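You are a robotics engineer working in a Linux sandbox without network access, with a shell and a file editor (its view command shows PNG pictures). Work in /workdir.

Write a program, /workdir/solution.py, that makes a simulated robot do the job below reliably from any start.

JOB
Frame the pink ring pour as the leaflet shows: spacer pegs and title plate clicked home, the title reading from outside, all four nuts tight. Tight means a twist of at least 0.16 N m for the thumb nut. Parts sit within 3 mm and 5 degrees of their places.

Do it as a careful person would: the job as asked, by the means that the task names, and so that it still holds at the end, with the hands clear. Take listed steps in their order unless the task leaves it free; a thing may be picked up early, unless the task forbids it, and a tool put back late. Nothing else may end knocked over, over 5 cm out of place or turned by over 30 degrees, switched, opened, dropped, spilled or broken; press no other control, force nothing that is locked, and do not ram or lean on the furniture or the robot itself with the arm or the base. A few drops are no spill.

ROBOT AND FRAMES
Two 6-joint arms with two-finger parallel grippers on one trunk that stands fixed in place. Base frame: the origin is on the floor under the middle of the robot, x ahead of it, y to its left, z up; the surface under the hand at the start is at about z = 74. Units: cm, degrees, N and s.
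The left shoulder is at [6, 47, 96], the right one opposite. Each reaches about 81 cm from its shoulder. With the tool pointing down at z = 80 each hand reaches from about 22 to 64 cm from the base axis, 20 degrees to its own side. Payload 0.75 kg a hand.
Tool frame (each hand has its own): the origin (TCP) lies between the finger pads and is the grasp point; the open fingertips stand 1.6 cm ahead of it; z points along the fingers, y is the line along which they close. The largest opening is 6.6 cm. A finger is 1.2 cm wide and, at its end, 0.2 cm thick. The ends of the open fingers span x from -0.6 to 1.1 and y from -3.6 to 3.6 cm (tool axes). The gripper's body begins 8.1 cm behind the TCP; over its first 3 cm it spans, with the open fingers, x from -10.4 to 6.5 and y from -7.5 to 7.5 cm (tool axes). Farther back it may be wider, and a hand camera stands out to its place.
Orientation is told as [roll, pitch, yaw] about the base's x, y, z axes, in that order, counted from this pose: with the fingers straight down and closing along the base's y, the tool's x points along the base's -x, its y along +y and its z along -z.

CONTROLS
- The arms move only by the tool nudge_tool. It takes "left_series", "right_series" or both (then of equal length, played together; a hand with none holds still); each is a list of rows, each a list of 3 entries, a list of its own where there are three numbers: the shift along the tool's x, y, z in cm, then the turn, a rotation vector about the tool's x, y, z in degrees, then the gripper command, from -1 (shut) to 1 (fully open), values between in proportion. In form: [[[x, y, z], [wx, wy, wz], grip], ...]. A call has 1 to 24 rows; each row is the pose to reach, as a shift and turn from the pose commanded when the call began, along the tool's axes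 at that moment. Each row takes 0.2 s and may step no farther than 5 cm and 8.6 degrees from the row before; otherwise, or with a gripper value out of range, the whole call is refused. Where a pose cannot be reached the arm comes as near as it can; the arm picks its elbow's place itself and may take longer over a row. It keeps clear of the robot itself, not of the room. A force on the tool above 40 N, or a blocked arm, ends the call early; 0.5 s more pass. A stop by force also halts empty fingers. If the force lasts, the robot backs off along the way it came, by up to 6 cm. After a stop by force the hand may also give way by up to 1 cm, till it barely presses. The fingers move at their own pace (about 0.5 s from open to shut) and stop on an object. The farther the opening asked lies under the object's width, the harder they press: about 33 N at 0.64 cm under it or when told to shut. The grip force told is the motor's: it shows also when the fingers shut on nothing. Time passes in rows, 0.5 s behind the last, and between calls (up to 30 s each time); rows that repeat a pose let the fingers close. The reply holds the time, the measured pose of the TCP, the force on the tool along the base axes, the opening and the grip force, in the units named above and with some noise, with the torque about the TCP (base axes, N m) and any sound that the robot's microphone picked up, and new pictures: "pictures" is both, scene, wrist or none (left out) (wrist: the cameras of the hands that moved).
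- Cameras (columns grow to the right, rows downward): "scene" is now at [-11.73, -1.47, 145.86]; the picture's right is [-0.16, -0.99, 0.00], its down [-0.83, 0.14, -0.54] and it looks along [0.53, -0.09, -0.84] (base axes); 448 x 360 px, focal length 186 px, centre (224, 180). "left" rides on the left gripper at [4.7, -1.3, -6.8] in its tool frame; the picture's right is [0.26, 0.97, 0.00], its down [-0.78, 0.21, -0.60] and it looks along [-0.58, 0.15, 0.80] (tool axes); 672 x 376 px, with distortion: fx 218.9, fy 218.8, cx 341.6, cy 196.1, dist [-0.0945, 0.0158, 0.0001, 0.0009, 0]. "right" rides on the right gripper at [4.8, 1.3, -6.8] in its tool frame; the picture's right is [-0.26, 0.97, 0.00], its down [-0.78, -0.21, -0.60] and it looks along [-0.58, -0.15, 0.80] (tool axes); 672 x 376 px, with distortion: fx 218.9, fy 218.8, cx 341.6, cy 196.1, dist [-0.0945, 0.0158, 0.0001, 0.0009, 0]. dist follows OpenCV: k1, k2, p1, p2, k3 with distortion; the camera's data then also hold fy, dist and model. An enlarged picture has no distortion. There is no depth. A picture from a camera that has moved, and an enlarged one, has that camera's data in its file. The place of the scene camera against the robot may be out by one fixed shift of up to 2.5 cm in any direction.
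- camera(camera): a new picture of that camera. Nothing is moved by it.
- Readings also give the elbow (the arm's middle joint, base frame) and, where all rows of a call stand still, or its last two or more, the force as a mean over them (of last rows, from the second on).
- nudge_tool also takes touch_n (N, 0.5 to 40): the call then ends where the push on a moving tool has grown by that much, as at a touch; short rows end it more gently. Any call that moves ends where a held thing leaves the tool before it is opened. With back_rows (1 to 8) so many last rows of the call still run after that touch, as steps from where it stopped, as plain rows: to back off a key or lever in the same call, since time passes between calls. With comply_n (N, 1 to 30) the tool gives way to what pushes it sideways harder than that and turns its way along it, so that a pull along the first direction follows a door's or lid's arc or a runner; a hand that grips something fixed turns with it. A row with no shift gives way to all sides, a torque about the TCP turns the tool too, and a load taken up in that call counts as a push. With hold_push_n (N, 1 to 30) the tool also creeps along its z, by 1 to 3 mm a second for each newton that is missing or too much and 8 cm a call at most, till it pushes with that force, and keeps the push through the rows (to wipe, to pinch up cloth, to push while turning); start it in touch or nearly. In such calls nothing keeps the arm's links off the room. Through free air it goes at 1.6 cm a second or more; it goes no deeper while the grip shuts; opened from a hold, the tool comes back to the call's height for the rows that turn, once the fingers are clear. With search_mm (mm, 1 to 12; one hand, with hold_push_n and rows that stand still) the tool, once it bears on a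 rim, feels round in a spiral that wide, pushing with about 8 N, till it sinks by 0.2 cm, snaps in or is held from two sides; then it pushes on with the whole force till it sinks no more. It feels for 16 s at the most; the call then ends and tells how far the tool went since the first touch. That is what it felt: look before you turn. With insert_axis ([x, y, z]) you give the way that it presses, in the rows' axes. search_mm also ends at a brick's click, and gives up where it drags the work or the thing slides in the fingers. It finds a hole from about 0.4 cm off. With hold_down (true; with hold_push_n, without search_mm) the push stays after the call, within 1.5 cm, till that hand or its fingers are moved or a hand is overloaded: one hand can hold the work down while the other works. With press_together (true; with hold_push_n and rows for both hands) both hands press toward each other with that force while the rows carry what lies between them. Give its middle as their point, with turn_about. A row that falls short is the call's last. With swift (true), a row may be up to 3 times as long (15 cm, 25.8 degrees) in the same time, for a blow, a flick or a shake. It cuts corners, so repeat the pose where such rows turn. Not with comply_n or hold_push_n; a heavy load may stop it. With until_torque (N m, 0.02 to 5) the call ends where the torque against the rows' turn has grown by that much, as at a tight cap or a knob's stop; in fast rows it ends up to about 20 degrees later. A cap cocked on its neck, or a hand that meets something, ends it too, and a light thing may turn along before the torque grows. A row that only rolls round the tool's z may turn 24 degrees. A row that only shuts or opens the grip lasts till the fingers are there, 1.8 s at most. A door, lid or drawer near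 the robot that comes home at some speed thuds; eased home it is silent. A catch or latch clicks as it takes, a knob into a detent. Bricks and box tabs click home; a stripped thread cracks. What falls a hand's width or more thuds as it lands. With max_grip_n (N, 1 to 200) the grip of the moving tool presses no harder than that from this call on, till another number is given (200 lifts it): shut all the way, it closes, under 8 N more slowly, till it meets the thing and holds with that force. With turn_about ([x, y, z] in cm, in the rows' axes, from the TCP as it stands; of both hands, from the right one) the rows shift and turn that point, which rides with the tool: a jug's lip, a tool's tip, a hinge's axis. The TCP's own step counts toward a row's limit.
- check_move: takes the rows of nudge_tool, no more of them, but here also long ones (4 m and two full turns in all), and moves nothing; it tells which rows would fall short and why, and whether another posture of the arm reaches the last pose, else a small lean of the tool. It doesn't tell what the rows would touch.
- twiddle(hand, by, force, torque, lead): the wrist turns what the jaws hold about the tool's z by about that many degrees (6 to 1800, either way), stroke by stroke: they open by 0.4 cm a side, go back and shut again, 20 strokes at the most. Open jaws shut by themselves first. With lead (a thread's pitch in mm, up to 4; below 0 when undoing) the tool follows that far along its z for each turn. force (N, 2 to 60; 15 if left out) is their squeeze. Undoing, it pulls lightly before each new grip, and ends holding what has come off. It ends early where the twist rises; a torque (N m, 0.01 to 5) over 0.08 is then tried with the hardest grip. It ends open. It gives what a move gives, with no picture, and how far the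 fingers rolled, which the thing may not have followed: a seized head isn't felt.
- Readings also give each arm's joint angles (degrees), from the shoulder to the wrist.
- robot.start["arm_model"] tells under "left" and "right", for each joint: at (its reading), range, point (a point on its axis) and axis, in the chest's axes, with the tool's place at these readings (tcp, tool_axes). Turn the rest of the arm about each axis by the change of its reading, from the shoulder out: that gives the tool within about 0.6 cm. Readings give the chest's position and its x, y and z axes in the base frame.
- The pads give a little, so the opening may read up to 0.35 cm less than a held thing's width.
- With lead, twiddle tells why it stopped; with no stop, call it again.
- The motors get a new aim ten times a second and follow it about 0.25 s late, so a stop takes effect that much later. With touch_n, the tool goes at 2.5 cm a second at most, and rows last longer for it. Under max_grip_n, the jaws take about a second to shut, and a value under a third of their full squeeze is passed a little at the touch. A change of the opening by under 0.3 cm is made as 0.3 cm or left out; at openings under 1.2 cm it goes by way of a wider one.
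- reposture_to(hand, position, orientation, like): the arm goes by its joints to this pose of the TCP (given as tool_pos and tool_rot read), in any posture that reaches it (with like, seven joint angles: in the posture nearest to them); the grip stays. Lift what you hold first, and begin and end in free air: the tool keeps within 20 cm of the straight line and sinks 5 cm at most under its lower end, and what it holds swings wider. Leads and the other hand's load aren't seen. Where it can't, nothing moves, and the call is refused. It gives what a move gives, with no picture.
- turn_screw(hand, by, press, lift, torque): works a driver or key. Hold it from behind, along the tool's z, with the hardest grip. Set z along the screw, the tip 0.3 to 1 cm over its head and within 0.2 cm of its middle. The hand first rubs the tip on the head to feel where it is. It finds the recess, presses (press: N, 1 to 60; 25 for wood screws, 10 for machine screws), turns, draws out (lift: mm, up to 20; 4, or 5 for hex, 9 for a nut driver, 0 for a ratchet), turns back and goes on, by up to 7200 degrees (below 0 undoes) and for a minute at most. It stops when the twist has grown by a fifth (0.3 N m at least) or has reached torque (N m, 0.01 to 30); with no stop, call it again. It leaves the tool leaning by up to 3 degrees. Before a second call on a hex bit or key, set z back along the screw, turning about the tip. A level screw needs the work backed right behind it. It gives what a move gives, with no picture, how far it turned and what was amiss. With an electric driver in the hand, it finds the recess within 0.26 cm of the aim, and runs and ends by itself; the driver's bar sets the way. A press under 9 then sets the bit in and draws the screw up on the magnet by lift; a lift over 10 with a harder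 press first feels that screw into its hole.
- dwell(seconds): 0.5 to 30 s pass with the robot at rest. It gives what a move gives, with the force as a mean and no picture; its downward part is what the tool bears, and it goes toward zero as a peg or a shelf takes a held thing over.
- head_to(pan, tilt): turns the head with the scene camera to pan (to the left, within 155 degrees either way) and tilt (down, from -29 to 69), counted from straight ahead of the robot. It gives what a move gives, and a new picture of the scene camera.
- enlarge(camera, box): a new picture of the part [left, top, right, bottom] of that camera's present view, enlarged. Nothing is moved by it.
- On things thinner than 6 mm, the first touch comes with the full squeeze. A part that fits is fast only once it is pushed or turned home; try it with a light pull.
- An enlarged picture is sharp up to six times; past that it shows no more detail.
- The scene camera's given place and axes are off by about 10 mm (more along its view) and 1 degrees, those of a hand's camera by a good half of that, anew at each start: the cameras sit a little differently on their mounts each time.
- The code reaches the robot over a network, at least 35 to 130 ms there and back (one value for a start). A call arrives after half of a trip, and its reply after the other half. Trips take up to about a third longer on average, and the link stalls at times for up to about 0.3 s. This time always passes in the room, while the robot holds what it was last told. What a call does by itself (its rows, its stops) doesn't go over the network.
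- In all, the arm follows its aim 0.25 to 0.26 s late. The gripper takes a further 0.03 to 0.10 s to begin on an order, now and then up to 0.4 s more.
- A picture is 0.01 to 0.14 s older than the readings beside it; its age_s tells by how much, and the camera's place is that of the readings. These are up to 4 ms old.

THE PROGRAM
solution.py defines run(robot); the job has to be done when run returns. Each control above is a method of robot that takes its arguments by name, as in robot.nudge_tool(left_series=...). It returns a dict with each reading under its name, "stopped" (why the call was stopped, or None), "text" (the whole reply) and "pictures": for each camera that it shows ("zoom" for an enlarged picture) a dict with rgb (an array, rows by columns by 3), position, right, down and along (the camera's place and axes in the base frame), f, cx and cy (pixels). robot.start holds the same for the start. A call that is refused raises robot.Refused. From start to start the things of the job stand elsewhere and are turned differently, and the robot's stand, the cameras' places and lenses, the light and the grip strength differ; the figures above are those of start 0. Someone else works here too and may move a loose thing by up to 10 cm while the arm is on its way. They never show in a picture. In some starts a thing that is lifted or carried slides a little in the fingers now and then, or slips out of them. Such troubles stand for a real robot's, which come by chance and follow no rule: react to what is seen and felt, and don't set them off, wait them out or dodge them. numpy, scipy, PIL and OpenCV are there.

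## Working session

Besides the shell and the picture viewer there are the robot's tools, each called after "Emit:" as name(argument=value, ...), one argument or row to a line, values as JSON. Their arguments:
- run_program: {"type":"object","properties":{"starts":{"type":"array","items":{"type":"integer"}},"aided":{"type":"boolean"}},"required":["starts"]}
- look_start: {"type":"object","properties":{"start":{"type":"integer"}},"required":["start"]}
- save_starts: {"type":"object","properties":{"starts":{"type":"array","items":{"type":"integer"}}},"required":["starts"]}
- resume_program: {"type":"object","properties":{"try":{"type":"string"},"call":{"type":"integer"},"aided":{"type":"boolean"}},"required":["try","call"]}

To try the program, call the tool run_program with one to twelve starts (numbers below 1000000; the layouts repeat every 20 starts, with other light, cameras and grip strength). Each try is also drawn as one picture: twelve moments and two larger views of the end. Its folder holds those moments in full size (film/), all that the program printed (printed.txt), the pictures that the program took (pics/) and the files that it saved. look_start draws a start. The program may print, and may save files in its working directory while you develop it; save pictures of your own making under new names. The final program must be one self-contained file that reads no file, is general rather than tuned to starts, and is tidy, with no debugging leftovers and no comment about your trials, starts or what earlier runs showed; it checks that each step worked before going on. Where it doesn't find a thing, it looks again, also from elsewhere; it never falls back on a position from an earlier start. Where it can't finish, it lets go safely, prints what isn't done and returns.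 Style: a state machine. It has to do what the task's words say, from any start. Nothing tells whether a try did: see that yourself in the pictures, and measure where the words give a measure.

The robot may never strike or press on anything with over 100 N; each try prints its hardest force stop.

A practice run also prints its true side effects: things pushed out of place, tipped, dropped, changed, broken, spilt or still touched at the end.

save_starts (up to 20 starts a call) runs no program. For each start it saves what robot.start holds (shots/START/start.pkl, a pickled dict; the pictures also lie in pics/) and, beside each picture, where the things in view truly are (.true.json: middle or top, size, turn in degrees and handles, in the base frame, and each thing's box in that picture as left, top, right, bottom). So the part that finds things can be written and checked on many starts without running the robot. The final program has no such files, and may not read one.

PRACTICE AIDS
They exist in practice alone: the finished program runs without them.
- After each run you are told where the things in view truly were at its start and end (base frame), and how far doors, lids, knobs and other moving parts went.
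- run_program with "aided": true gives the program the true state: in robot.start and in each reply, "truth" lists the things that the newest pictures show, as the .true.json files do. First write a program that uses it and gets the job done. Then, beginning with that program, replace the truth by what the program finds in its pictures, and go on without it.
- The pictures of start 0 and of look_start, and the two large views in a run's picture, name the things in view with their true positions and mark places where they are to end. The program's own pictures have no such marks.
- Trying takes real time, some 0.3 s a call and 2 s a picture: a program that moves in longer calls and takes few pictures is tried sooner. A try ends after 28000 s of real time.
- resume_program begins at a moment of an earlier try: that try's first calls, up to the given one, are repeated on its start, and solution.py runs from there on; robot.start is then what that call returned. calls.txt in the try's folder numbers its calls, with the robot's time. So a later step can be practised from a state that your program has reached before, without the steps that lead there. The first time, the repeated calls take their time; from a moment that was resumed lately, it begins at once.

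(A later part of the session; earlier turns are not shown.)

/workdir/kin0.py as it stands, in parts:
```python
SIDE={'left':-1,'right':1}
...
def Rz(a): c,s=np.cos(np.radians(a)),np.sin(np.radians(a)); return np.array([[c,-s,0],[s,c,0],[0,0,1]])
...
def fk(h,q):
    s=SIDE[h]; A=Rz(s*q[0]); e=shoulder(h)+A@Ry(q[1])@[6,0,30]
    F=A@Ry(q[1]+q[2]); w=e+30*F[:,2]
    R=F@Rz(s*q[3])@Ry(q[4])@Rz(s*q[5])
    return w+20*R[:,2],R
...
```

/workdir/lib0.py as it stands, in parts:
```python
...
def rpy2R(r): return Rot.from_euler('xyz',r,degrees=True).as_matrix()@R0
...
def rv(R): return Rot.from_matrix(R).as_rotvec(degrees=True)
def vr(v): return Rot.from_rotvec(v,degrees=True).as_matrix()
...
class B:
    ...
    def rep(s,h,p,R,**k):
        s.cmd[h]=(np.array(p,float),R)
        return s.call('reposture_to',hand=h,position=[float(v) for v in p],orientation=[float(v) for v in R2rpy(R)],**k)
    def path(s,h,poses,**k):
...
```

View /workdir/v/a.png

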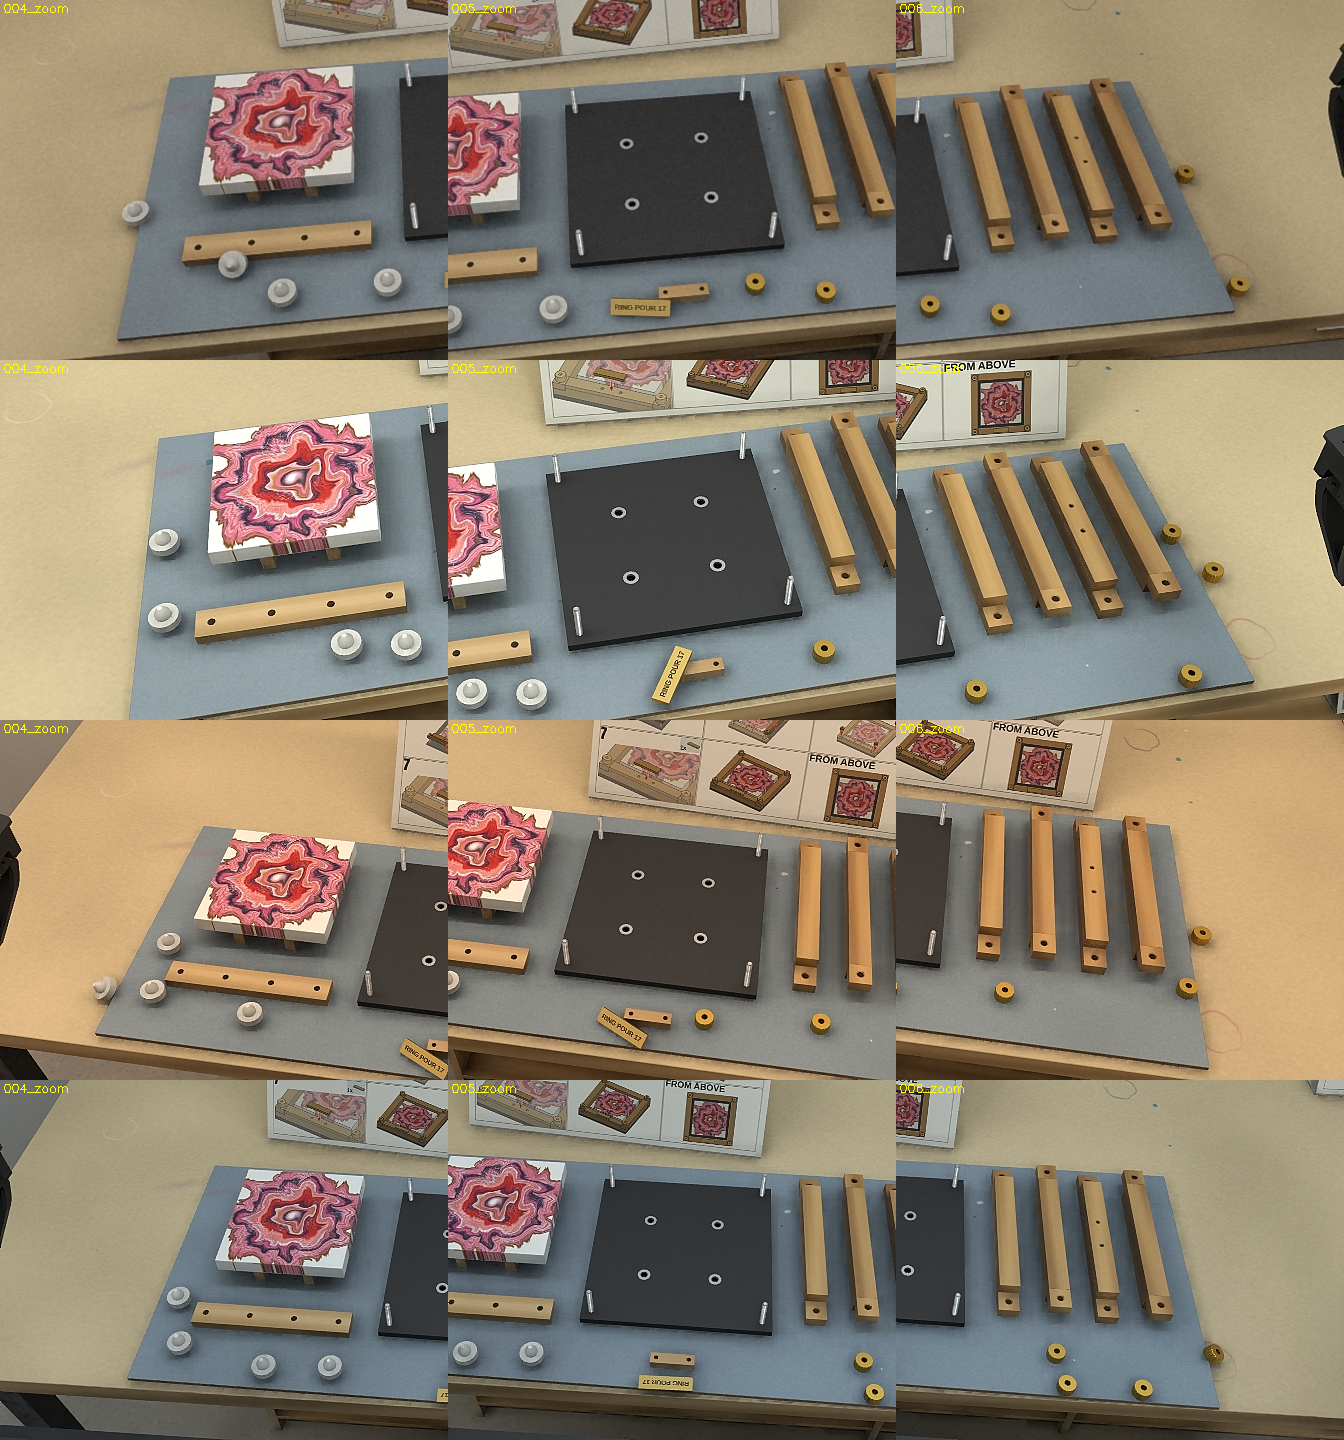

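```bash
cd /workdir; cat > vis0.py <<'E'
from scipy import ndimage
def unit(v): return v/np.maximum(np.linalg.norm(v,axis=-1,keepdims=True),1e-9)
def T_(R=None,p=(0,0,0)):
    T=np.eye(4); T[:3,3]=p
    if R is not None: T[:3,:3]=R
    return T
def inv(T): return T_(T[:3,:3].T,-T[:3,:3].T@T[:3,3])
def app(T,P): return np.asarray(P)@T[:3,:3].T+T[:3,3]
def twist(x): return T_(vr(x[3:6]),x[:3])
class Pic:
    def __init__(s,d):
        rgb=d['rgb']
        if rgb.ndim<3: rgb=cv2.imdecode(rgb,1)
        s.rgb=rgb; s.f=np.array([d['f'],d.get('fy',d['f'])]); s.c=np.array([d['cx'],d['cy']]); s.k=d.get('dist',[0]*5)
        U,_,V=np.linalg.svd(np.stack([d['right'],d['down'],d['along']],1)); s.T=T_(U@V,d['position'])
        s.im=cv2.GaussianBlur(np.sqrt(rgb.astype(np.float32)+8)*16,(0,0),0.8)
    def px(s,C):
        x=C[...,:2]/np.maximum(C[...,2:],.1); r2=(x**2).sum(-1,keepdims=True); k1,k2,p1,p2,_=s.k
        r2=np.minimum(r2,4.5); a,b=x[...,:1],x[...,1:]
        x=x*(1+k1*r2+k2*r2*r2)+np.concatenate([2*p1*a*b+p2*(r2+2*a*a),p1*(r2+2*b*b)+2*p2*a*b],-1)
        return x*s.f+s.c-PIX0
    def ray(s,uv):
        uv=np.asarray(uv,float); x=(uv+PIX0-s.c)/s.f; one=np.ones_like(x[...,:1])
        for _ in range(12): x=x+(uv-s.px(np.concatenate([x,one],-1)))/s.f
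        return unit(np.concatenate([x,one],-1))
    def inside(s,uv,m=3): return (uv[...,0]>m)&(uv[...,1]>m)&(uv[...,0]<s.rgb.shape[1]-1-m)&(uv[...,1]<s.rgb.shape[0]-1-m)
    def at(s,uv,im=None):
        uv=uv.astype(np.float32); sh=uv.shape[:-1]; uv=uv.reshape(-1,sh[-1],2)
        return cv2.remap(s.im if im is None else im,uv[...,0],uv[...,1],cv2.INTER_LINEAR,borderMode=cv2.BORDER_REPLICATE).reshape(*sh,-1)
PIX0=0.5
class Box:
    def __init__(s,lo,hi,step=.5): s.lo=np.array(lo,float); s.hi=np.array(hi,float); s.step=step
    def edges(s,eye):
        P,D=[],[]
        for a in range(3):
            b,c=(a+1)%3,(a+2)%3; n=max(2,int((s.hi[a]-s.lo[a])/s.step))
            for vb,fb in((s.lo[b],eye[b]<s.lo[b]),(s.hi[b],eye[b]>s.hi[b])):
                for vc,fc in((s.lo[c],eye[c]<s.lo[c]),(s.hi[c],eye[c]>s.hi[c])):
                    if fb or fc:
                        p=np.zeros((n,3)); p[:,a]=s.lo[a]+(np.arange(n)+.5)/n*(s.hi[a]-s.lo[a]); p[:,b]=vb; p[:,c]=vc
                        P.append(p); D.append(np.tile(np.eye(3)[a],(n,1)))
        return np.concatenate(P),np.concatenate(D)
    def hides(s,P,eye,m=-.02):
        d=eye-P; d=np.where(abs(d)<1e-9,1e-9,d); a=(s.lo-m-P)/d; b=(s.hi+m-P)/d
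        return np.maximum(np.minimum(a,b).max(1),0)<np.minimum(np.maximum(a,b).min(1),1)
class Cone:
    def __init__(s,x,y,z0,z1,r0,r1=None,n=24,rims=(1,1),side=True):
        s.o=np.array([x,y,0.]); s.z0,s.z1,s.r0,s.r1,s.n,s.rims,s.side=z0,z1,r0,r0 if r1 is None else r1,n,rims,side
    def edges(s,eye):
        e=eye-s.o; a=(np.arange(s.n)+.5)*2*np.pi/s.n; u=np.stack([np.cos(a),np.sin(a),0*a],1); t=np.stack([-u[:,1],u[:,0],0*a],1)
        P,D=[np.zeros((0,3))],[np.zeros((0,3))]; H=s.z1-s.z0; k=(s.r1-s.r0)/H if H else 0
        re=s.r0+k*(e[2]-s.z0); front=(u@e>re)&(H>0)
        for z,r,cap,on in((s.z0,s.r0,e[2]<s.z0,s.rims[0] and H>0),(s.z1,s.r1,e[2]>s.z1,s.rims[1])):
            m=(front|cap)&bool(on); P.append(u[m]*r+[0,0,z]); D.append(t[m])
        d=np.hypot(e[0],e[1])
        if H>0 and s.side and d>abs(re):
            n=max(2,int(H/.25)); f=((np.arange(n)+.5)/n)[:,None]
            for sg in(-1,1):
                b=np.arctan2(e[1],e[0])+sg*np.arccos(re/d); v=np.array([np.cos(b),np.sin(b),0])
                p0,p1=v*s.r0+[0,0,s.z0],v*s.r1+[0,0,s.z1]; P.append(p0+f*(p1-p0)); D.append(np.tile(unit(p1-p0),(n,1)))
        return np.concatenate(P)+s.o,np.concatenate(D)
    def hides(s,P,eye,m=-.03):
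        if s.z1<=s.z0: return np.zeros(len(P),bool)
        P=P-s.o; d=eye-s.o-P; dz=np.where(abs(d[:,2])<1e-9,1e-9,d[:,2]); a=(s.z0-m-P[:,2])/dz; b=(s.z1+m-P[:,2])/dz
        t0=np.maximum(np.minimum(a,b),0); t1=np.minimum(np.maximum(a,b),1); k=(s.r1-s.r0)/(s.z1-s.z0)
        r=s.r0+m+k*(P[:,2]-s.z0); A=(d[:,:2]**2).sum(1)-(k*dz)**2; Bq=(P[:,:2]*d[:,:2]).sum(1)-r*k*dz
        hit=np.zeros(len(P),bool)
        for t in(t0,t1,np.clip(-Bq/np.where(abs(A)<1e-9,1e-9,A),t0,t1)):
            hit|=np.linalg.norm(P[:,:2]+t[:,None]*d[:,:2],axis=1)<r+k*dz*t
        return hit&(t0<t1)
def Ring(x,y,z,r,n=16): return Cone(x,y,z,z,r,n=n)
class Hull:
    def __init__(s,pts):
        from scipy.spatial import ConvexHull
        s.pts=np.array(pts,float); s.eq=ConvexHull(s.pts).equations
    def hides(s,P,eye,m=0):
        a=P@s.eq[:,:3].T+s.eq[:,3]-m; d=(eye-P)@s.eq[:,:3].T; d=np.where(abs(d)<1e-9,1e-9,d); t=-a/d
        return np.maximum(np.where(d<0,t,-9).max(1),0)<np.minimum(np.where(d>0,t,9).min(1),1)
def samples(pic,shape,Tco,occ=()):
    "Tco: object in camera; occ: [(shape,T in camera,margin)]"
    eye=inv(Tco)[:3,3]; E=[p.edges(eye) for p in shape]
    P=np.concatenate([e[0] for e in E]); D=np.concatenate([e[1] for e in E]); I=np.concatenate([np.full(len(e[0]),i) for i,e in enumerate(E)])
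    C=app(Tco,P); ok=(C[:,2]>1)&pic.inside(pic.px(C))&(np.hypot(C[:,0],C[:,1])<2.1*C[:,2])
    for i,p in enumerate(shape): ok&=~(p.hides(P,eye)&(I!=i))
    for sh,T,m in occ:
        Ti=inv(T); Q=app(Ti,C)
        for p in sh: ok&=~p.hides(Q,Ti[:3,3],m)
    P,D,I=P[ok],D[ok],I[ok]
    uv=pic.px(app(Tco,P)); t=unit(pic.px(app(Tco,P+.01*D))-uv)
    return P,uv,np.stack([-t[:,1],t[:,0]],1),I
def profile(pic,uv,n,R):
    s=np.arange(-R-1,R+1.1,.5); t=np.stack([n[:,1],-n[:,0]],1)
    v=sum(pic.at(uv[:,None]+s[None,:,None]*n[:,None]+k*t[:,None]) for k in(-1,0,1))/3
    return s[2:-2],np.linalg.norm(v[:,3:-1]-v[:,1:-3],axis=2)
def find_edges(pic,uv,n,R):
    s,g=profile(pic,uv,n,R+1)
    pk=(g[:,1:-1]>=g[:,:-2])&(g[:,1:-1]>g[:,2:])
    sc=np.where(pk,np.sqrt(np.minimum(g[:,1:-1],30))*np.exp(-.5*(s[1:-1]/(.7*R))**2),0)
    j=sc.argmax(1)+1; i=np.arange(len(j)); a,b,c=g[i,j-1],g[i,j],g[i,j+1]
    d=s[j]+.25*(a-c)/np.minimum(a-2*b+c,-1e-6)
    return d,np.where(sc.max(1)>0,np.clip((b-2)/5,0,1),0)
def draw(pic,items,sc=1):
    im=cv2.resize(pic.rgb[...,::-1].copy(),None,fx=sc,fy=sc,interpolation=cv2.INTER_CUBIC)
    for uv,col in items:
        for u,v in uv: cv2.circle(im,(int((u+.5)*sc*16-8),int((v+.5)*sc*16-8)),12,col,-1,cv2.LINE_AA,4)
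    return im
def fingers(w):
    out=[]
    for s in(-1,1):
        out.append(Hull([[x,s*(w/2+y),z] for x,y,z in[(-.6,0,1.6),(.6,0,1.6),(-.6,.25,1.6),(.6,.25,1.6),(-1.3,0,-7),(1.5,0,-7),(-1.3,4.5,-5),(1.5,4.5,-5),(-1.3,4.5,-8),(1.5,4.5,-8)]]))
    return out
def fit_pose(pic,shape,T,occ=(),Rs=(12,8,5,3,2,2),sig=(1,1,1,5,5,5),about=None):
    "refine T (object in camera); increments in the frame `about` (given in object coords)"
    A=np.eye(4) if about is None else about; Ai=inv(A); T0=T; x=np.zeros(6); W=1/np.array(sig,float)
    f=lambda x:T0@A@twist(x)@Ai
    for R in Rs:
        P,uv,n,I=samples(pic,shape,f(x),occ)
        if len(P)<10: return T,None
        d,w=find_edges(pic,uv,n,R); goal=uv+d[:,None]*n
        for it in range(4):
            res=lambda x:((pic.px(app(f(x),P))-goal)*n).sum(1)
            r=res(x); J=np.stack([(res(x+e*1e-3)-r)/1e-3 for e in np.eye(6)],1)
            ww=w/(1+(r/(.25*R))**2)**2
            H=J.T@(J*ww[:,None])/1.+np.diag(W**2); x=x-np.linalg.solve(H,J.T@(ww*r)+W**2*x)
    good=(abs(r)<1)&(w>.3)
    return f(x),dict(P=P,uv=uv,n=n,goal=goal,good=good,I=I,r=r,w=w,cov=np.linalg.inv(H))
def shift_search(pic,shape,T,occ=(),R=30):
    P,uv,n,I=samples(pic,shape,T,occ)
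    if len(P)<10: return T
    im=cv2.GaussianBlur(pic.im,(0,0),1.5); gx=cv2.Sobel(im,-1,1,0)/8; gy=cv2.Sobel(im,-1,0,1)/8
    g=np.arange(-R,R+1,2.); S=np.stack(np.meshgrid(g,g),-1).reshape(-1,2); Q=uv[:,None]+S[None]
    e=np.linalg.norm(pic.at(Q,gx)*n[:,None,:1]+pic.at(Q,gy)*n[:,None,1:],axis=2)
    sft=S[np.minimum(e,6).mean(0).argmax()]
    c=np.median(uv,0); a,b=pic.ray(c),pic.ray(c+sft)
    return T_(vr(np.degrees(np.cross(a,b))))@T
def frame_shape(th=.9,g=4.2,ro=.65,ri=.33,s=9.8,rs=.3,top=4.9,half=11):
    S=[Box([-half,-half,-th],[half,half,0])]
    for a in(-1,1):
        for b in(-1,1): S+=[Ring(a*g,b*g,0,ro),Ring(a*g,b*g,0,ri,12),Cone(a*s,b*s,0,top-th,rs,n=8,rims=(0,0))]
    return S
E
cat base0.py kin0.py vis0.py > lib0.py; cat > t1.py <<'E'
from lib0 import *
L=pickle.load(open('runs/010_start4/log.pkl','rb'))
c=[t for t in L[0]['truth'] if t['name']=='frame back'][0]['centre']
F=T_(None,[c[0],c[1],75.5]); ims=[]
for e in L[1:]:
    for h,d in e['pictures'].items():
        if h not in SIDE: continue
        pic=Pic(d); Tt=T_(rpy2R(e[h+'_tool_rot']),e[h+'_tool_pos']); occ=[(fingers(6.6),inv(pic.T)@Tt,.3)]
        T0=inv(pic.T)@F; S=frame_shape()
        T=shift_search(pic,S,T0,occ); T,i=fit_pose(pic,S,T,occ)
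        D=inv(pic.T)@F@inv(T); print(h,i['good'].sum(),len(i['good']),D[:3,3],rv(D[:3,:3]))
        ims.append(draw(pic,[(samples(pic,S,T0,occ)[1],(0,0,255)),(i['uv'][i['good']],(0,255,0)),(i['uv'][~i['good']],(255,0,255))]))
cv2.imwrite('v/a.png',np.vstack([np.hstack(ims[i:i+2]) for i in(0,4,14)]))
E
python3 t1.py
```

```text
left 320 370 [-0.04 -0.88 -0.34] [-1.61 -2.31  3.81]
left 424 453 [ 0.07 -0.03  0.17] [-0.29 -0.51  4.49]
left 321 406 [ 0.77 -1.04 -0.42] [-1.48 -3.06  2.54]
left 397 467 [ 0.22 -0.9  -0.14] [-1.16 -1.92  4.19]
left 365 404 [ 0.55 -1.11 -0.32] [-1.67 -2.68  3.51]
left 235 362 [-0.08  0.47  0.4 ] [ 2.61 -1.33  2.22]
left 267 401 [ 0.74  1.43 -0.83] [ 0.53 -3.87  1.29]
left 180 384 [-1.2  -0.15  0.25] [0.16 0.9  2.85]
left 330 362 [ 0.18 -0.33  0.04] [ 0.1  -1.52  4.58]
left 265 327 [ 1.01 -0.96 -0.45] [-1.07 -3.49  2.42]
left 339 394 [ 0.33 -0.29  0.08] [-0.01 -1.66  4.6 ]
left 266 314 [-0.23  0.29 -0.2 ] [-1.88 -0.22  4.13]
right 131 310 [0.5  0.64 0.29] [ 0.74 -2.89 -2.74]
right 244 318 [-1.03  0.56  0.1 ] [-0.07  1.15 -1.82]
right 281 340 [-0.73  0.46  0.06] [ 0.12  1.08 -2.03]
right 242 315 [-0.63  0.43  0.37] [-1.59  0.74 -2.55]
right 193 258 [-0.59  0.52 -0.04] [ 0.22  0.88 -2.13]
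right 206 287 [-0.85  0.95  0.46] [-0.51  1.27 -1.96]
right 322 384 [-0.78  0.59  0.37] [-1.09  0.84 -2.44]
right 323 373 [-0.73  0.54  0.14] [ 0.02  2.22 -1.39]
right 272 330 [-0.96  0.52  0.13] [-0.04  1.02 -2.02]
right 222 279 [-0.78  0.51  0.21] [-0.65  0.69 -2.66]
right 351 397 [-0.68  0.77  0.21] [-0.08  0.45 -2.73]
right 176 296 [-1.62  2.26  0.5 ] [ 3.51  2.42 -0.81]
```

View /workdir/v/a.png

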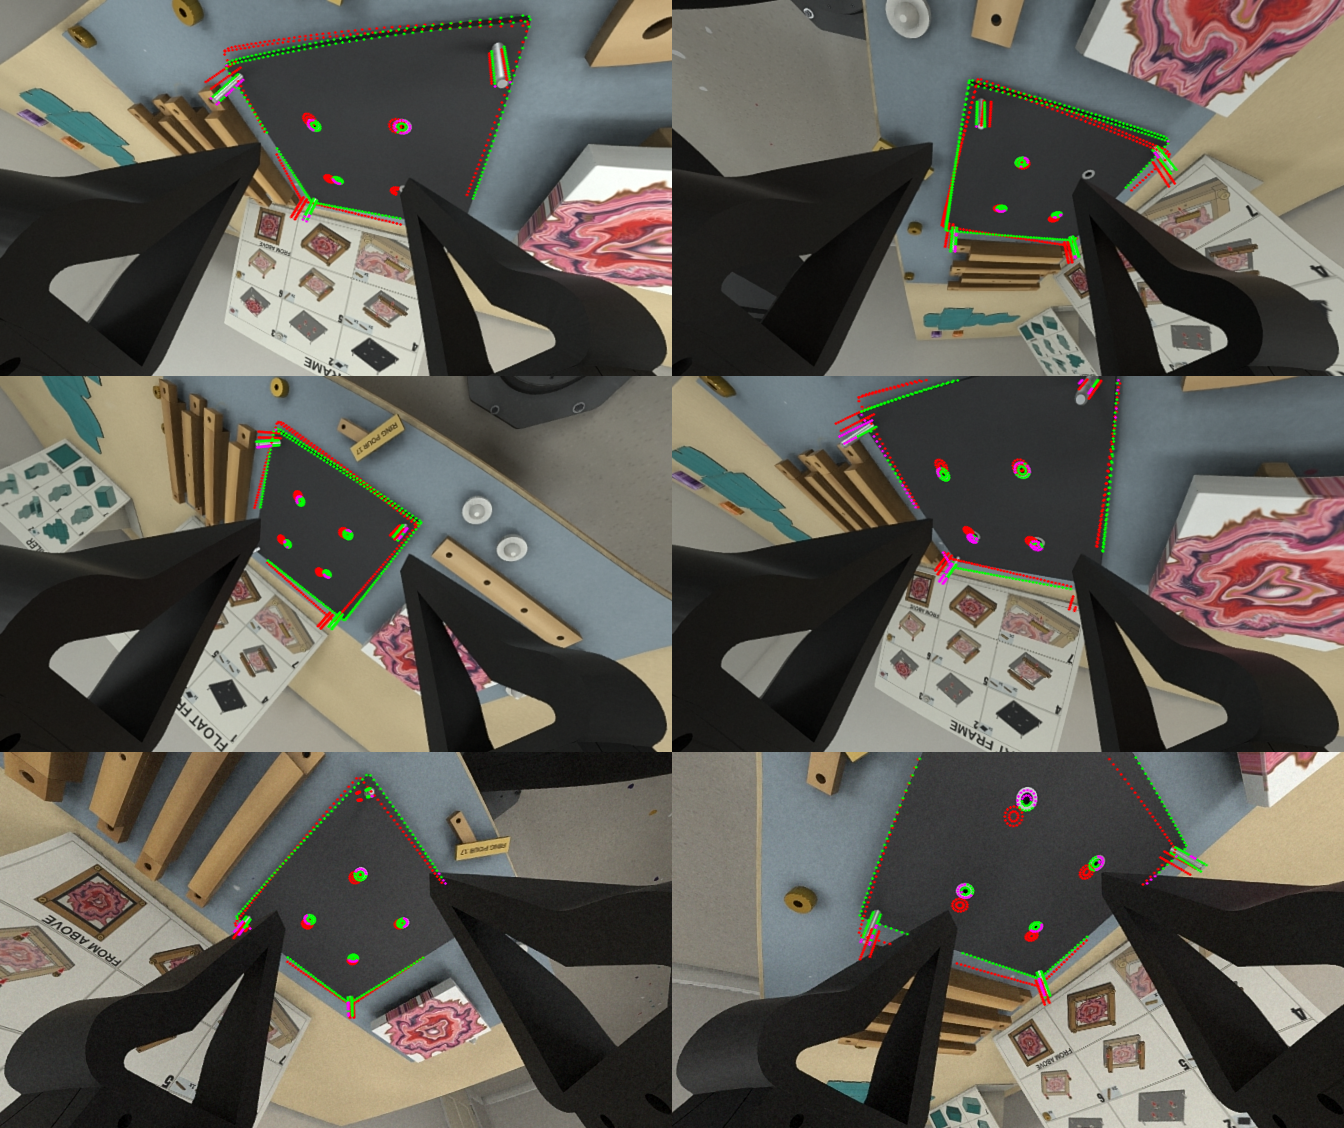

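```bash
cd /workdir; python3 - <<'E'
s=open('vis0.py').read()
a=s.index('class Box:'); b=s.index('def draw(')
new='''
DARK,LIGHT,WARM=(-.6,-.6,-.6),(.6,.6,.6),(.7,0,-.7)
class Box:
    def __init__(s,lo,hi,tone=None,step=.5,creases=True):
        s.lo=np.array(lo,float); s.hi=np.array(hi,float); s.step=step; s.tone=tone; s.mid=(s.lo+s.hi)/2; s.creases=creases
    def edges(s,eye):
        E=[np.zeros((0,7))]
        for a in range(3):
            b,c=(a+1)%3,(a+2)%3; n=max(2,int((s.hi[a]-s.lo[a])/s.step+.3))
            for vb,fb in((s.lo[b],eye[b]<s.lo[b]),(s.hi[b],eye[b]>s.hi[b])):
                for vc,fc in((s.lo[c],eye[c]<s.lo[c]),(s.hi[c],eye[c]>s.hi[c])):
                    if fb!=fc or (fb and s.creases):
                        p=np.zeros((n,7)); p[:,a]=s.lo[a]+(np.arange(n)+.5)/n*(s.hi[a]-s.lo[a]); p[:,b]=vb; p[:,c]=vc; p[:,3+a]=1; p[:,6]=fb!=fc
                        E.append(p)
        return np.concatenate(E)
    def hides(s,P,eye,m=-.02):
        d=eye-P; d=np.where(abs(d)<1e-9,1e-9,d); a=(s.lo-m-P)/d; b=(s.hi+m-P)/d
        return np.maximum(np.minimum(a,b).max(1),0)<np.minimum(np.maximum(a,b).min(1),1)
class Cone:
    def __init__(s,x,y,z0,z1,r0,r1=None,tone=None,n=24,rims=(1,1),side=True):
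        s.o=np.array([x,y,0.]); s.z0,s.z1,s.r0,s.r1,s.n,s.rims,s.side=z0,z1,r0,r0 if r1 is None else r1,n,rims,side
        s.tone=tone; s.mid=np.array([x,y,(z0+z1)/2])
    def edges(s,eye):
        e=eye-s.o; a=(np.arange(s.n)+.5)*2*np.pi/s.n; u=np.stack([np.cos(a),np.sin(a),0*a],1); t=np.stack([-u[:,1],u[:,0],0*a],1)
        E=[np.zeros((0,7))]; H=s.z1-s.z0; k=(s.r1-s.r0)/H if H else 0
        re=s.r0+k*(e[2]-s.z0); front=(u@e>re)&(H>0)
        for z,r,cap,on in((s.z0,s.r0,e[2]<s.z0,s.rims[0] and H>0),(s.z1,s.r1,e[2]>s.z1,s.rims[1])):
            E.append(np.column_stack([u*r+[0,0,z]+s.o,t,front!=cap])[(front|cap)&bool(on)])
        d=np.hypot(e[0],e[1])
        if H>0 and s.side and d>abs(re):
            n=max(2,int(H/.25+.3)); f=((np.arange(n)+.5)/n)[:,None]
            for sg in(-1,1):
                b=np.arctan2(e[1],e[0])+sg*np.arccos(re/d); v=np.array([np.cos(b),np.sin(b),0])
                p0,p1=v*s.r0+[0,0,s.z0],v*s.r1+[0,0,s.z1]
                E.append(np.column_stack([s.o+p0+f*(p1-p0),np.tile(unit(p1-p0),(n,1)),np.ones(n)]))
        return np.concatenate(E)
    def hides(s,P,eye,m=-.03):
        if s.z1<=s.z0: return np.zeros(len(P),bool)
        P=P-s.o; d=eye-s.o-P; dz=np.where(abs(d[:,2])<1e-9,1e-9,d[:,2]); a=(s.z0-m-P[:,2])/dz; b=(s.z1+m-P[:,2])/dz
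        t0=np.maximum(np.minimum(a,b),0); t1=np.minimum(np.maximum(a,b),1); k=(s.r1-s.r0)/(s.z1-s.z0)
        r=s.r0+m+k*(P[:,2]-s.z0); A=(d[:,:2]**2).sum(1)-(k*dz)**2; Bq=(P[:,:2]*d[:,:2]).sum(1)-r*k*dz
        hit=np.zeros(len(P),bool)
        for t in(t0,t1,np.clip(-Bq/np.where(abs(A)<1e-9,1e-9,A),t0,t1)):
            hit|=np.linalg.norm(P[:,:2]+t[:,None]*d[:,:2],axis=1)<r+k*dz*t
        return hit&(t0<t1)
def Ring(x,y,z,r,tone,n=16): return Cone(x,y,z,z,r,tone=tone,n=n)
class Hull:
    def __init__(s,pts):
        from scipy.spatial import ConvexHull
        s.pts=np.array(pts,float); s.eq=ConvexHull(s.pts).equations
    def hides(s,P,eye,m=0):
        a=P@s.eq[:,:3].T+s.eq[:,3]-m; d=(eye-P)@s.eq[:,:3].T; d=np.where(abs(d)<1e-9,1e-9,d); t=-a/d
        return np.maximum(np.where(d<0,t,-9).max(1),0)<np.minimum(np.where(d>0,t,9).min(1),1)
class Samples:
    def __init__(s,pic,shape,Tco,occ=()):
        eye=inv(Tco)[:3,3]; E=[p.edges(eye) for p in shape]
        I=np.concatenate([np.full(len(e),i) for i,e in enumerate(E)]); E=np.concatenate(E); P=E[:,:3]
        C=app(Tco,P); ok=(C[:,2]>1)&pic.inside(pic.px(C))&(np.hypot(C[:,0],C[:,1])<2.1*C[:,2])
        for i,p in enumerate(shape): ok&=~(p.hides(P,eye)&(I!=i))
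        for sh,T,m in occ:
            Ti=inv(T); Q=app(Ti,C)
            for p in sh: ok&=~p.hides(Q,Ti[:3,3],m)
        s.ok=ok; E,s.I=E[ok],I[ok]; s.P=P=E[:,:3]; s.sil=E[:,6]>0
        s.uv=pic.px(app(Tco,P)); t=unit(pic.px(app(Tco,P+.01*E[:,3:6]))-s.uv); n=np.stack([-t[:,1],t[:,0]],1)
        inward=pic.px(app(Tco,P+.01*unit(np.array([p.mid for p in shape])[s.I]-P)))-s.uv
        s.n=n*np.where((n*inward).sum(1)<0,-1,1)[:,None]
        s.tone=np.array([p.tone or (0,0,0) for p in shape])[s.I]*E[:,6:]
def strength(g,tone):
    m=np.linalg.norm(g,axis=-1)
    return m*np.where((g*tone[:,None]).sum(-1)<0,.1,1)
def find_edges(pic,S,R):
    s=np.arange(-R-2,R+2.1,.5); t=np.stack([S.n[:,1],-S.n[:,0]],1)
    v=sum(pic.at(S.uv[:,None]+s[None,:,None]*S.n[:,None]+k*t[:,None]) for k in(-.7,0,.7))/3
    s=s[2:-2]; g=strength(v[:,3:-1]-v[:,1:-3],S.tone)
    pk=(g[:,1:-1]>=g[:,:-2])&(g[:,1:-1]>g[:,2:])
    sc=np.where(pk,np.sqrt(np.minimum(g[:,1:-1],30))*np.exp(-.5*(s[1:-1]/(.7*R))**2),0)
    j=sc.argmax(1)+1; i=np.arange(len(j)); a,b,c=g[i,j-1],g[i,j],g[i,j+1]
    d=s[j]+np.clip(.25*(a-c)/np.minimum(a-2*b+c,-1e-6),-.3,.3)
    return d,np.where(sc.max(1)>0,np.clip((b-2)/5,0,1),0)
'''
s=s[:a]+new+s[b:]
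a=s.index('def fit_pose(')
s=s[:a]+'''def fit_pose(pic,shape,T,occ=(),Rs=(12,8,5,3,2,2),sig=(1,1,1,5,5,5),about=None):
    "refine T (object in camera); increments in the frame `about` (given in object coords)"
    A=np.eye(4) if about is None else about; Ai=inv(A); T0=T; x=np.zeros(6); W=1/np.array(sig,float)
    f=lambda x:T0@A@twist(x)@Ai
    for R in Rs:
        S=Samples(pic,shape,f(x),occ)
        if len(S.P)<10: return T,None
        d,w=find_edges(pic,S,R); goal=S.uv+d[:,None]*S.n
        for it in range(4):
            res=lambda x:((pic.px(app(f(x),S.P))-goal)*S.n).sum(1)
            r=res(x); J=np.stack([(res(x+e*1e-3)-r)/1e-3 for e in np.eye(6)],1)
            ww=w/(1+(r/(.25*R))**2)**2
            H=J.T@(J*ww[:,None])/1.+np.diag(W**2); x=x-np.linalg.solve(H,J.T@(ww*r)+W**2*x)
    S.good=(abs(r)<1)&(w>.3); S.goal=goal; S.r=r; S.w=w; S.cov=np.linalg.inv(H)
    return f(x),S
def shift_search(pic,shape,T,occ=(),R=30):
    S=Samples(pic,shape,T,occ)
    if len(S.P)<10: return T
    im=cv2.GaussianBlur(pic.im,(0,0),1.5); gx=cv2.Sobel(im,-1,1,0)/8; gy=cv2.Sobel(im,-1,0,1)/8
    g=np.arange(-R,R+1,2.); G=np.stack(np.meshgrid(g,g),-1).reshape(-1,2); Q=S.uv[:,None]+G[None]
    e=strength(pic.at(Q,gx)*S.n[:,None,:1]+pic.at(Q,gy)*S.n[:,None,1:],S.tone)
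    sft=G[np.minimum(e,8).mean(0).argmax()]
    c=np.median(S.uv,0); a,b=pic.ray(c),pic.ray(c+sft)
    return T_(vr(np.degrees(np.cross(a,b))))@T
def frame_shape(th=.9,g=4.2,ro=.55,ri=.3,s=9.8,rs=.3,top=4.9,half=11):
    S=[Box([-half,-half,-th],[half,half,0],DARK)]
    for a in(-1,1):
        for b in(-1,1): S+=[Ring(a*g,b*g,0,ro,LIGHT),Ring(a*g,b*g,0,ri,DARK,12),Cone(a*s,b*s,0,top-th,rs,tone=(0,0,1),n=8,rims=(0,1))]
    return S
def calib(views,fn,par,rounds=4,Rs=(4,3,2,2),sig=(1,1,1,5,5,5)):
    "views: [pic,T,occ]; fn(**par) -> shape"
    keys=list(par); par=dict(par)
    for k in range(rounds):
        H=np.eye(len(keys))*1e-2; g=np.zeros(len(keys)); ng=[]
        for v in views:
            pic,T,occ=v; T,S=fit_pose(pic,fn(**par),T,occ,Rs,sig); v[1]=T
            if S is None: continue
            eye=inv(T)[:3,3]; res=lambda T,P:((pic.px(app(T,P))-S.goal)*S.n).sum(1); r=res(T,S.P); J=[]
            for key in keys:
                P=np.concatenate([p.edges(eye) for p in fn(**dict(par,**{key:par[key]+1e-4}))])[:,:3]
                J.append((res(T,P[S.ok])-r)/1e-4 if len(P)==len(S.ok) else 0*r)
            J=np.stack(J,1); J[abs(J)>500]=0; K=np.stack([(res(T@twist(e*1e-3),S.P)-r)/1e-3 for e in np.eye(6)],1)
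            w=(S.w/(1+(r/1.)**2)**2)[:,None]; M=np.linalg.inv(K.T@(K*w)+np.diag(1/np.array(sig)**2)); C=J.T@(K*w)
            H+=J.T@(J*w)-C@M@C.T; g+=J.T@(w[:,0]*r)-C@M@(K.T@(w[:,0]*r)); ng.append(S.good.mean())
        d=np.clip(-np.linalg.solve(H,g),-.15,.15)
        for key,x in zip(keys,d): par[key]+=x
        print({k:round(float(v),3) for k,v in par.items()},'good %.2f'%np.mean(ng))
    return par
def show(pic,S,sc=1): return draw(pic,[(S.uv[S.good],(0,255,0)),(S.uv[~S.good],(255,0,255))],sc)
'''
open('vis0.py','w').write(s)
E
cat base0.py kin0.py vis0.py > lib0.py; cat > t1.py <<'E'
from lib0 import *
V=[];Z=[]
for st in(2,4,8,12,18,1):
  L=pickle.load(open(f'runs/010_start{st}/log.pkl','rb'))
  t=[t for t in L[0]['truth'] if t['name']=='frame back'][0]; c=t['centre']
  F=T_(Rz(t['yaw']+90),[c[0],c[1],75.5]); S=frame_shape()
  pic=Pic(L[5]['pictures']['zoom']); T=shift_search(pic,S,inv(pic.T)@F,(),60); T,i=fit_pose(pic,S,T,sig=(3,3,3,3,3,3)); Z.append([pic,T,()]); print(i.good.mean())
  for e in L[1::3]:
    for h,d in e['pictures'].items():
        if h not in SIDE: continue
        pic=Pic(d); Tt=T_(rpy2R(e[h+'_tool_rot']),e[h+'_tool_pos']); occ=[(fingers(6.6),inv(pic.T)@Tt,.3)]
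        T=shift_search(pic,S,inv(pic.T)@F,occ); T,i=fit_pose(pic,S,T,occ)
        if i.good.mean()>.7: V.append([pic,T,occ])
print(len(V))
p=dict(th=.9,g=4.2,ro=.55,ri=.3,s=9.8,rs=.3,top=4.9)
calib(Z,frame_shape,p,6); p=calib(V,frame_shape,p,6)
cv2.imwrite('v/a.png',np.vstack([show(v[0],fit_pose(v[0],frame_shape(**p),v[1],v[2])[1],2) for v in V[2:4]]))
E
python3 t1.py
```

```text
0.7894736842105263
0.7784552845528455
0.7894736842105263
0.7971602434077079
0.8012170385395537
0.758130081300813
25
{'th': 0.834, 'g': 4.194, 'ro': 0.597, 'ri': 0.329, 's': 9.802, 'rs': 0.259, 'top': 4.816} good 0.79
{'th': 0.829, 'g': 4.224, 'ro': 0.713, 'ri': 0.345, 's': 9.802, 'rs': 0.246, 'top': 4.792} good 0.85
{'th': 0.839, 'g': 4.24, 'ro': 0.75, 'ri': 0.352, 's': 9.803, 'rs': 0.24, 'top': 4.779} good 0.96
{'th': 0.841, 'g': 4.242, 'ro': 0.755, 'ri': 0.354, 's': 9.802, 'rs': 0.237, 'top': 4.764} good 0.97
{'th': 0.841, 'g': 4.243, 'ro': 0.756, 'ri': 0.354, 's': 9.801, 'rs': 0.235, 'top': 4.752} good 0.97
{'th': 0.841, 'g': 4.243, 'ro': 0.756, 'ri': 0.354, 's': 9.801, 'rs': 0.234, 'top': 4.74} good 0.97
{'th': 0.865, 'g': 4.215, 'ro': 0.661, 'ri': 0.3, 's': 9.803, 'rs': 0.277, 'top': 4.833} good 0.76
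{'th': 0.861, 'g': 4.239, 'ro': 0.771, 'ri': 0.3, 's': 9.805, 'rs': 0.267, 'top': 4.79} good 0.84
{'th': 0.865, 'g': 4.244, 'ro': 0.787, 'ri': 0.301, 's': 9.805, 'rs': 0.261, 'top': 4.764} good 0.91
{'th': 0.867, 'g': 4.246, 'ro': 0.79, 'ri': 0.301, 's': 9.804, 'rs': 0.256, 'top': 4.74} good 0.92
{'th': 0.866, 'g': 4.247, 'ro': 0.792, 'ri': 0.301, 's': 9.804, 'rs': 0.253, 'top': 4.717} good 0.92
{'th': 0.866, 'g': 4.247, 'ro': 0.793, 'ri': 0.301, 's': 9.804, 'rs': 0.251, 'top': 4.694} good 0.92
```

View /workdir/v/a.png

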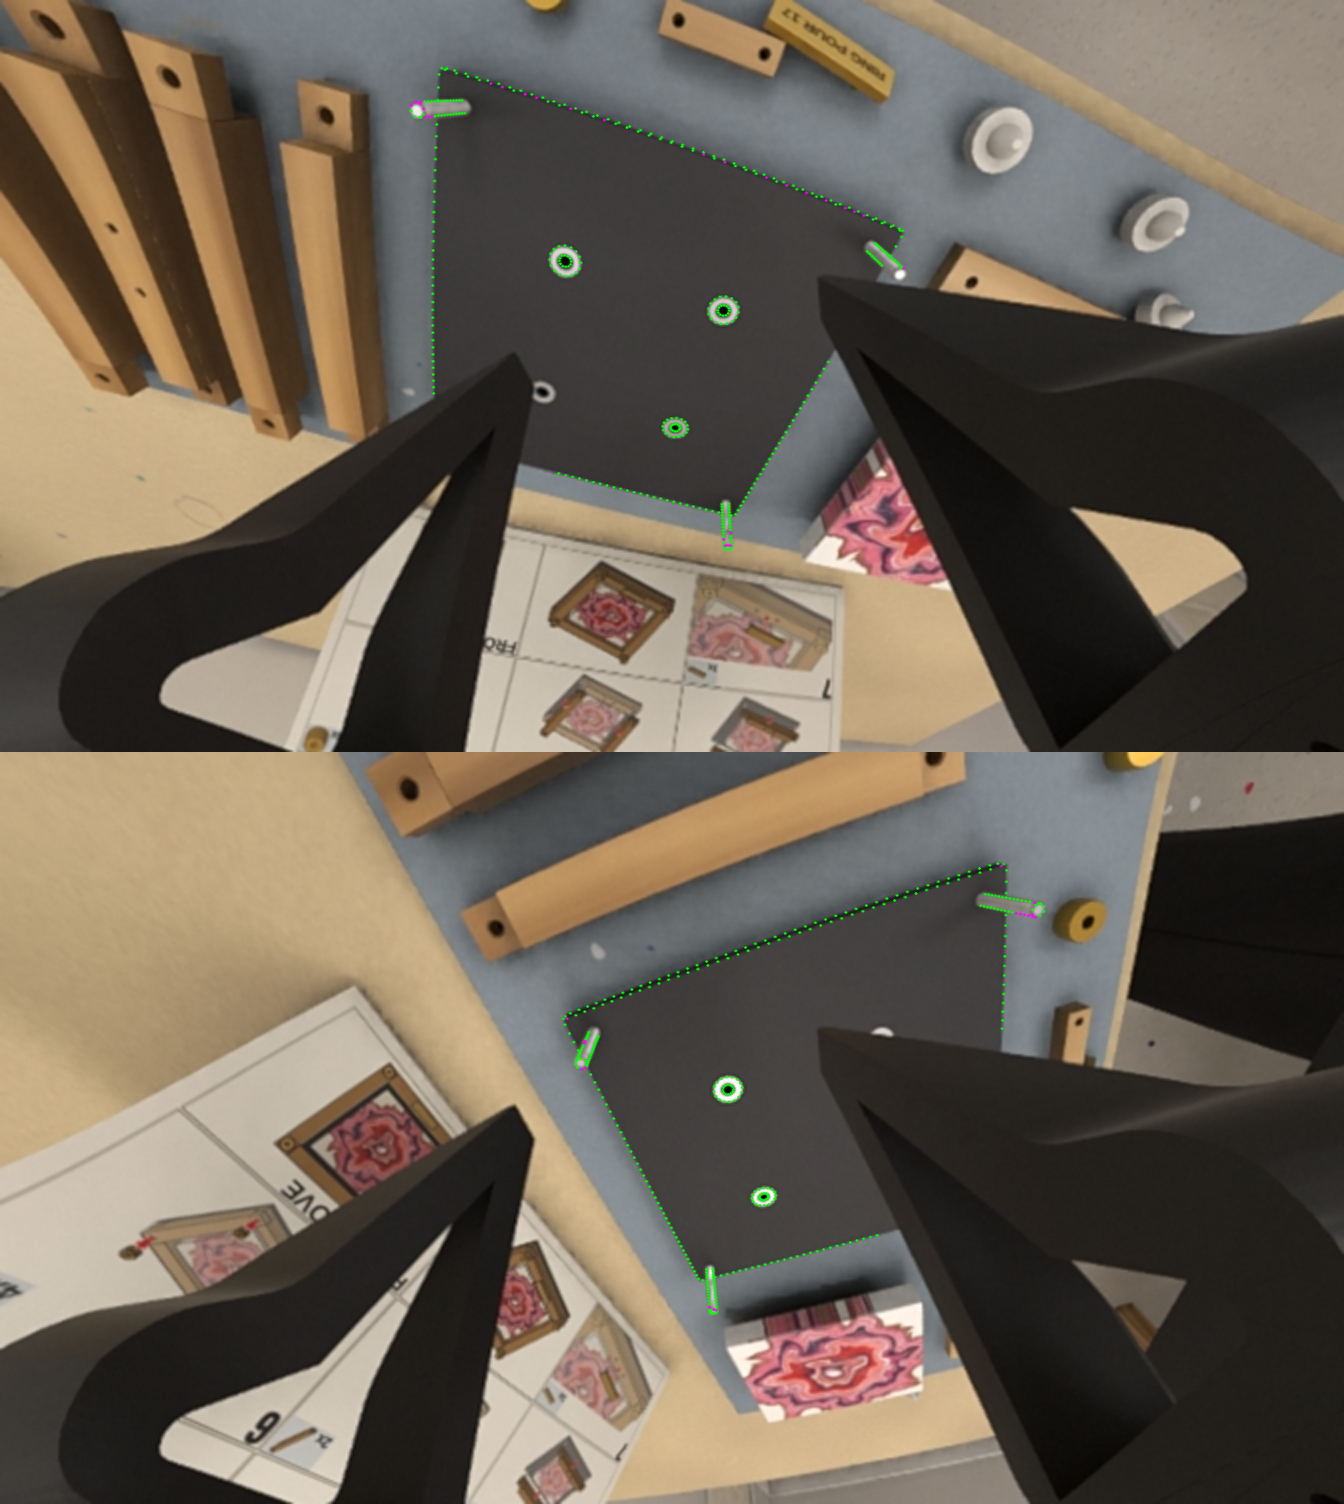

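```bash
cd /workdir; sed -i 's/s.im=cv2.GaussianBlur(np.sqrt(rgb.astype(np.float32)+8)\*16,(0,0),0.8)/s.im=cv2.GaussianBlur(rgb.astype(np.float32),(0,0),0.7)/; s/th=.9,g=4.2,ro=.55,ri=.3,s=9.8,rs=.3,top=4.9/th=.85,g=4.25,ro=.75,ri=.35,s=9.8,rs=.25,top=4.6/; s/n=8,rims=(0,1))\]/n=8,rims=(0,0))]/' vis0.py; cat base0.py kin0.py vis0.py > lib0.py; cat > t2.py <<'E'
from lib0 import *
D=[];V=[]
for st in(2,4,8,12,18,1):
  L=pickle.load(open(f'runs/010_start{st}/log.pkl','rb'))
  t=[t for t in L[0]['truth'] if t['name']=='frame back'][0]; c=t['centre']
  F=T_(Rz(t['yaw']+90),[c[0],c[1],75.45]); S=frame_shape()
  for k,e in enumerate(L):
    for h,d in e['pictures'].items():
        if h not in SIDE or k==0: continue
        pic=Pic(d); Tt=T_(rpy2R(e[h+'_tool_rot']),e[h+'_tool_pos']); occ=[(fingers(6.6),inv(pic.T)@Tt,.3)]
        best=None
        for yaw in(0,-3,3):
            T=shift_search(pic,S,inv(pic.T)@F@T_(Rz(yaw)),occ); T,i=fit_pose(pic,S,T,occ)
            if best is None or i.good.mean()>best[1].good.mean(): best=T,i
            if i.good.mean()>.92: break
        T,i=best
        if i.good.mean()>.85:
            D.append(dict(st=st,h=h,q=np.array(e[h+'_joint angles'])[[0,1,3,4,5,6]],qp=np.array(L[k-1][h+'_joint angles'])[[0,1,3,4,5,6]],qpp=np.array(L[k-2][h+'_joint angles'])[[0,1,3,4,5,6]],Tt=Tt,Tc=pic.T,F=F,T=T,cov=i.cov)); V.append([pic,T,occ])
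pickle.dump(D,open('cal.pkl','wb')); print(len(D))
calib(V[::4],frame_shape,dict(th=.85,g=4.25,ro=.75,ri=.35,s=9.8,rs=.25),3)
E
python3 t2.py; cat > t3.py <<'E'
from lib0 import *
from scipy.optimize import least_squares
D=pickle.load(open('cal.pkl','rb'))
for h in SIDE:
    M=[inv(d['Tt'])@d['Tc'] for d in D if d['h']==h]; print(h,np.mean([m[:3,3] for m in M],0).round(3).tolist(),np.std([m[:3,3] for m in M],0),Rot.from_matrix([m[:3,:3] for m in M]).mean().as_rotvec(degrees=True).round(3).tolist())
for st in(2,4,8,12,18,1):
  for h in SIDE:
    d=[x for x in D if x['st']==st and x['h']==h]
    def res(x):
        out=[]
        for e in d:
            Tc=T_(*fk(h,e['q']+x[:6])[::-1])@inv(T_(*fk(h,e['q'])[::-1]))@e['Tc']@twist(x[6:12])
            E=inv(Tc)@e['F']@T_(Rz(x[12]))@inv(e['T']); out+=list(Tc[:3,:3]@E[:3,3]/.1)+list(Tc[:3,:3]@rv(E[:3,:3])/.3)
        return np.r_[out,x[:6]/3,x[6:9]/.5,x[9:12]/.6,x[12]/.3]
    s=least_squares(res,np.zeros(13)); r=s.fun[:-13].reshape(-1,6)*[.1,.1,.1,.3,.3,.3]
    print(st,h,len(d),s.x,'rms',np.sqrt((r**2).mean(0)))
E
python3 t3.py
```

```text
119
{'th': 0.863, 'g': 4.246, 'ro': 0.766, 'ri': 0.35, 's': 9.799, 'rs': 0.249} good 0.94
{'th': 0.866, 'g': 4.246, 'ro': 0.769, 'ri': 0.351, 's': 9.798, 'rs': 0.249} good 0.94
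{'th': 0.87, 'g': 4.246, 'ro': 0.769, 'ri': 0.351, 's': 9.798, 'rs': 0.248} good 0.94
left [4.755, -1.262, -6.769] [0.02 0.02 0.01] [-31.163, -23.97, 72.403]
right [4.755, 1.244, -6.756] [0.02 0.02 0.02] [-25.679, -33.346, 100.768]
2 left 8 [ 0.95 -0.72  1.16 -1.41 -2.31  3.69  0.61 -0.6  -0.89  0.33  0.16 -0.16 -0.45] rms [0.04 0.06 0.08 0.09 0.08 0.1 ]
2 right 11 [-0.19  0.88 -1.06 -0.58  1.74 -2.37  0.33 -0.01  0.05  0.04  0.13 -0.1  -0.02] rms [0.07 0.07 0.1  0.1  0.08 0.03]
4 left 9 [ 1.31 -0.25  0.73 -2.38 -1.67 -1.59  0.4  -0.24 -0.06 -0.13  0.2   0.16 -0.  ] rms [0.07 0.09 0.1  0.14 0.13 0.2 ]
4 right 10 [-0.01  0.41 -0.54 -0.49  1.09 -2.62 -0.54  0.53  0.17 -0.71  0.07 -0.    0.49] rms [0.07 0.06 0.08 0.11 0.07 0.08]
8 left 10 [-0.79 -0.35  0.8   2.38 -0.69  1.85  0.04 -0.24 -0.42 -0.49  0.37  0.18  0.1 ] rms [0.04 0.05 0.08 0.09 0.13 0.07]
8 right 9 [ 0.53  0.7  -0.34 -2.27  0.53  0.26  0.97 -0.12 -0.09  0.24  0.17 -0.01  0.15] rms [0.06 0.1  0.07 0.12 0.12 0.05]
12 left 12 [ 1.73  0.1   0.27 -3.76 -1.33 -0.76  0.51  0.29 -0.23 -0.36 -0.08 -0.11 -0.18] rms [0.08 0.06 0.14 0.13 0.2  0.11]
12 right 11 [ 0.36 -0.14  0.32 -0.57 -0.8  -2.71 -0.28  0.16 -0.86 -0.56 -0.34 -0.35  0.38] rms [0.05 0.03 0.07 0.06 0.11 0.05]
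18 left 11 [ 0.89  0.03  0.48 -2.09 -1.15 -0.35  0.32 -0.64  0.44 -0.26 -0.07 -0.08 -0.18] rms [0.05 0.05 0.07 0.09 0.1  0.07]
18 right 8 [ 0.39 -0.38  0.75 -0.67 -1.31 -0.4  -0.21  0.16 -1.28  0.06  0.47  0.37  0.22] rms [0.05 0.07 0.06 0.12 0.06 0.11]
1 left 8 [ 0.5   2.45 -3.21 -3.63  4.53 -4.67 -0.13  0.63  0.07 -0.24 -0.3   0.01 -0.15] rms [0.11 0.17 0.16 0.18 0.17 0.12]
1 right 12 [-1.5  -0.61  0.66  3.45  0.23  2.13 -0.31 -0.24  0.71 -0.1   0.28  0.36  0.25] rms [0.04 0.04 0.04 0.07 0.08 0.09]
```

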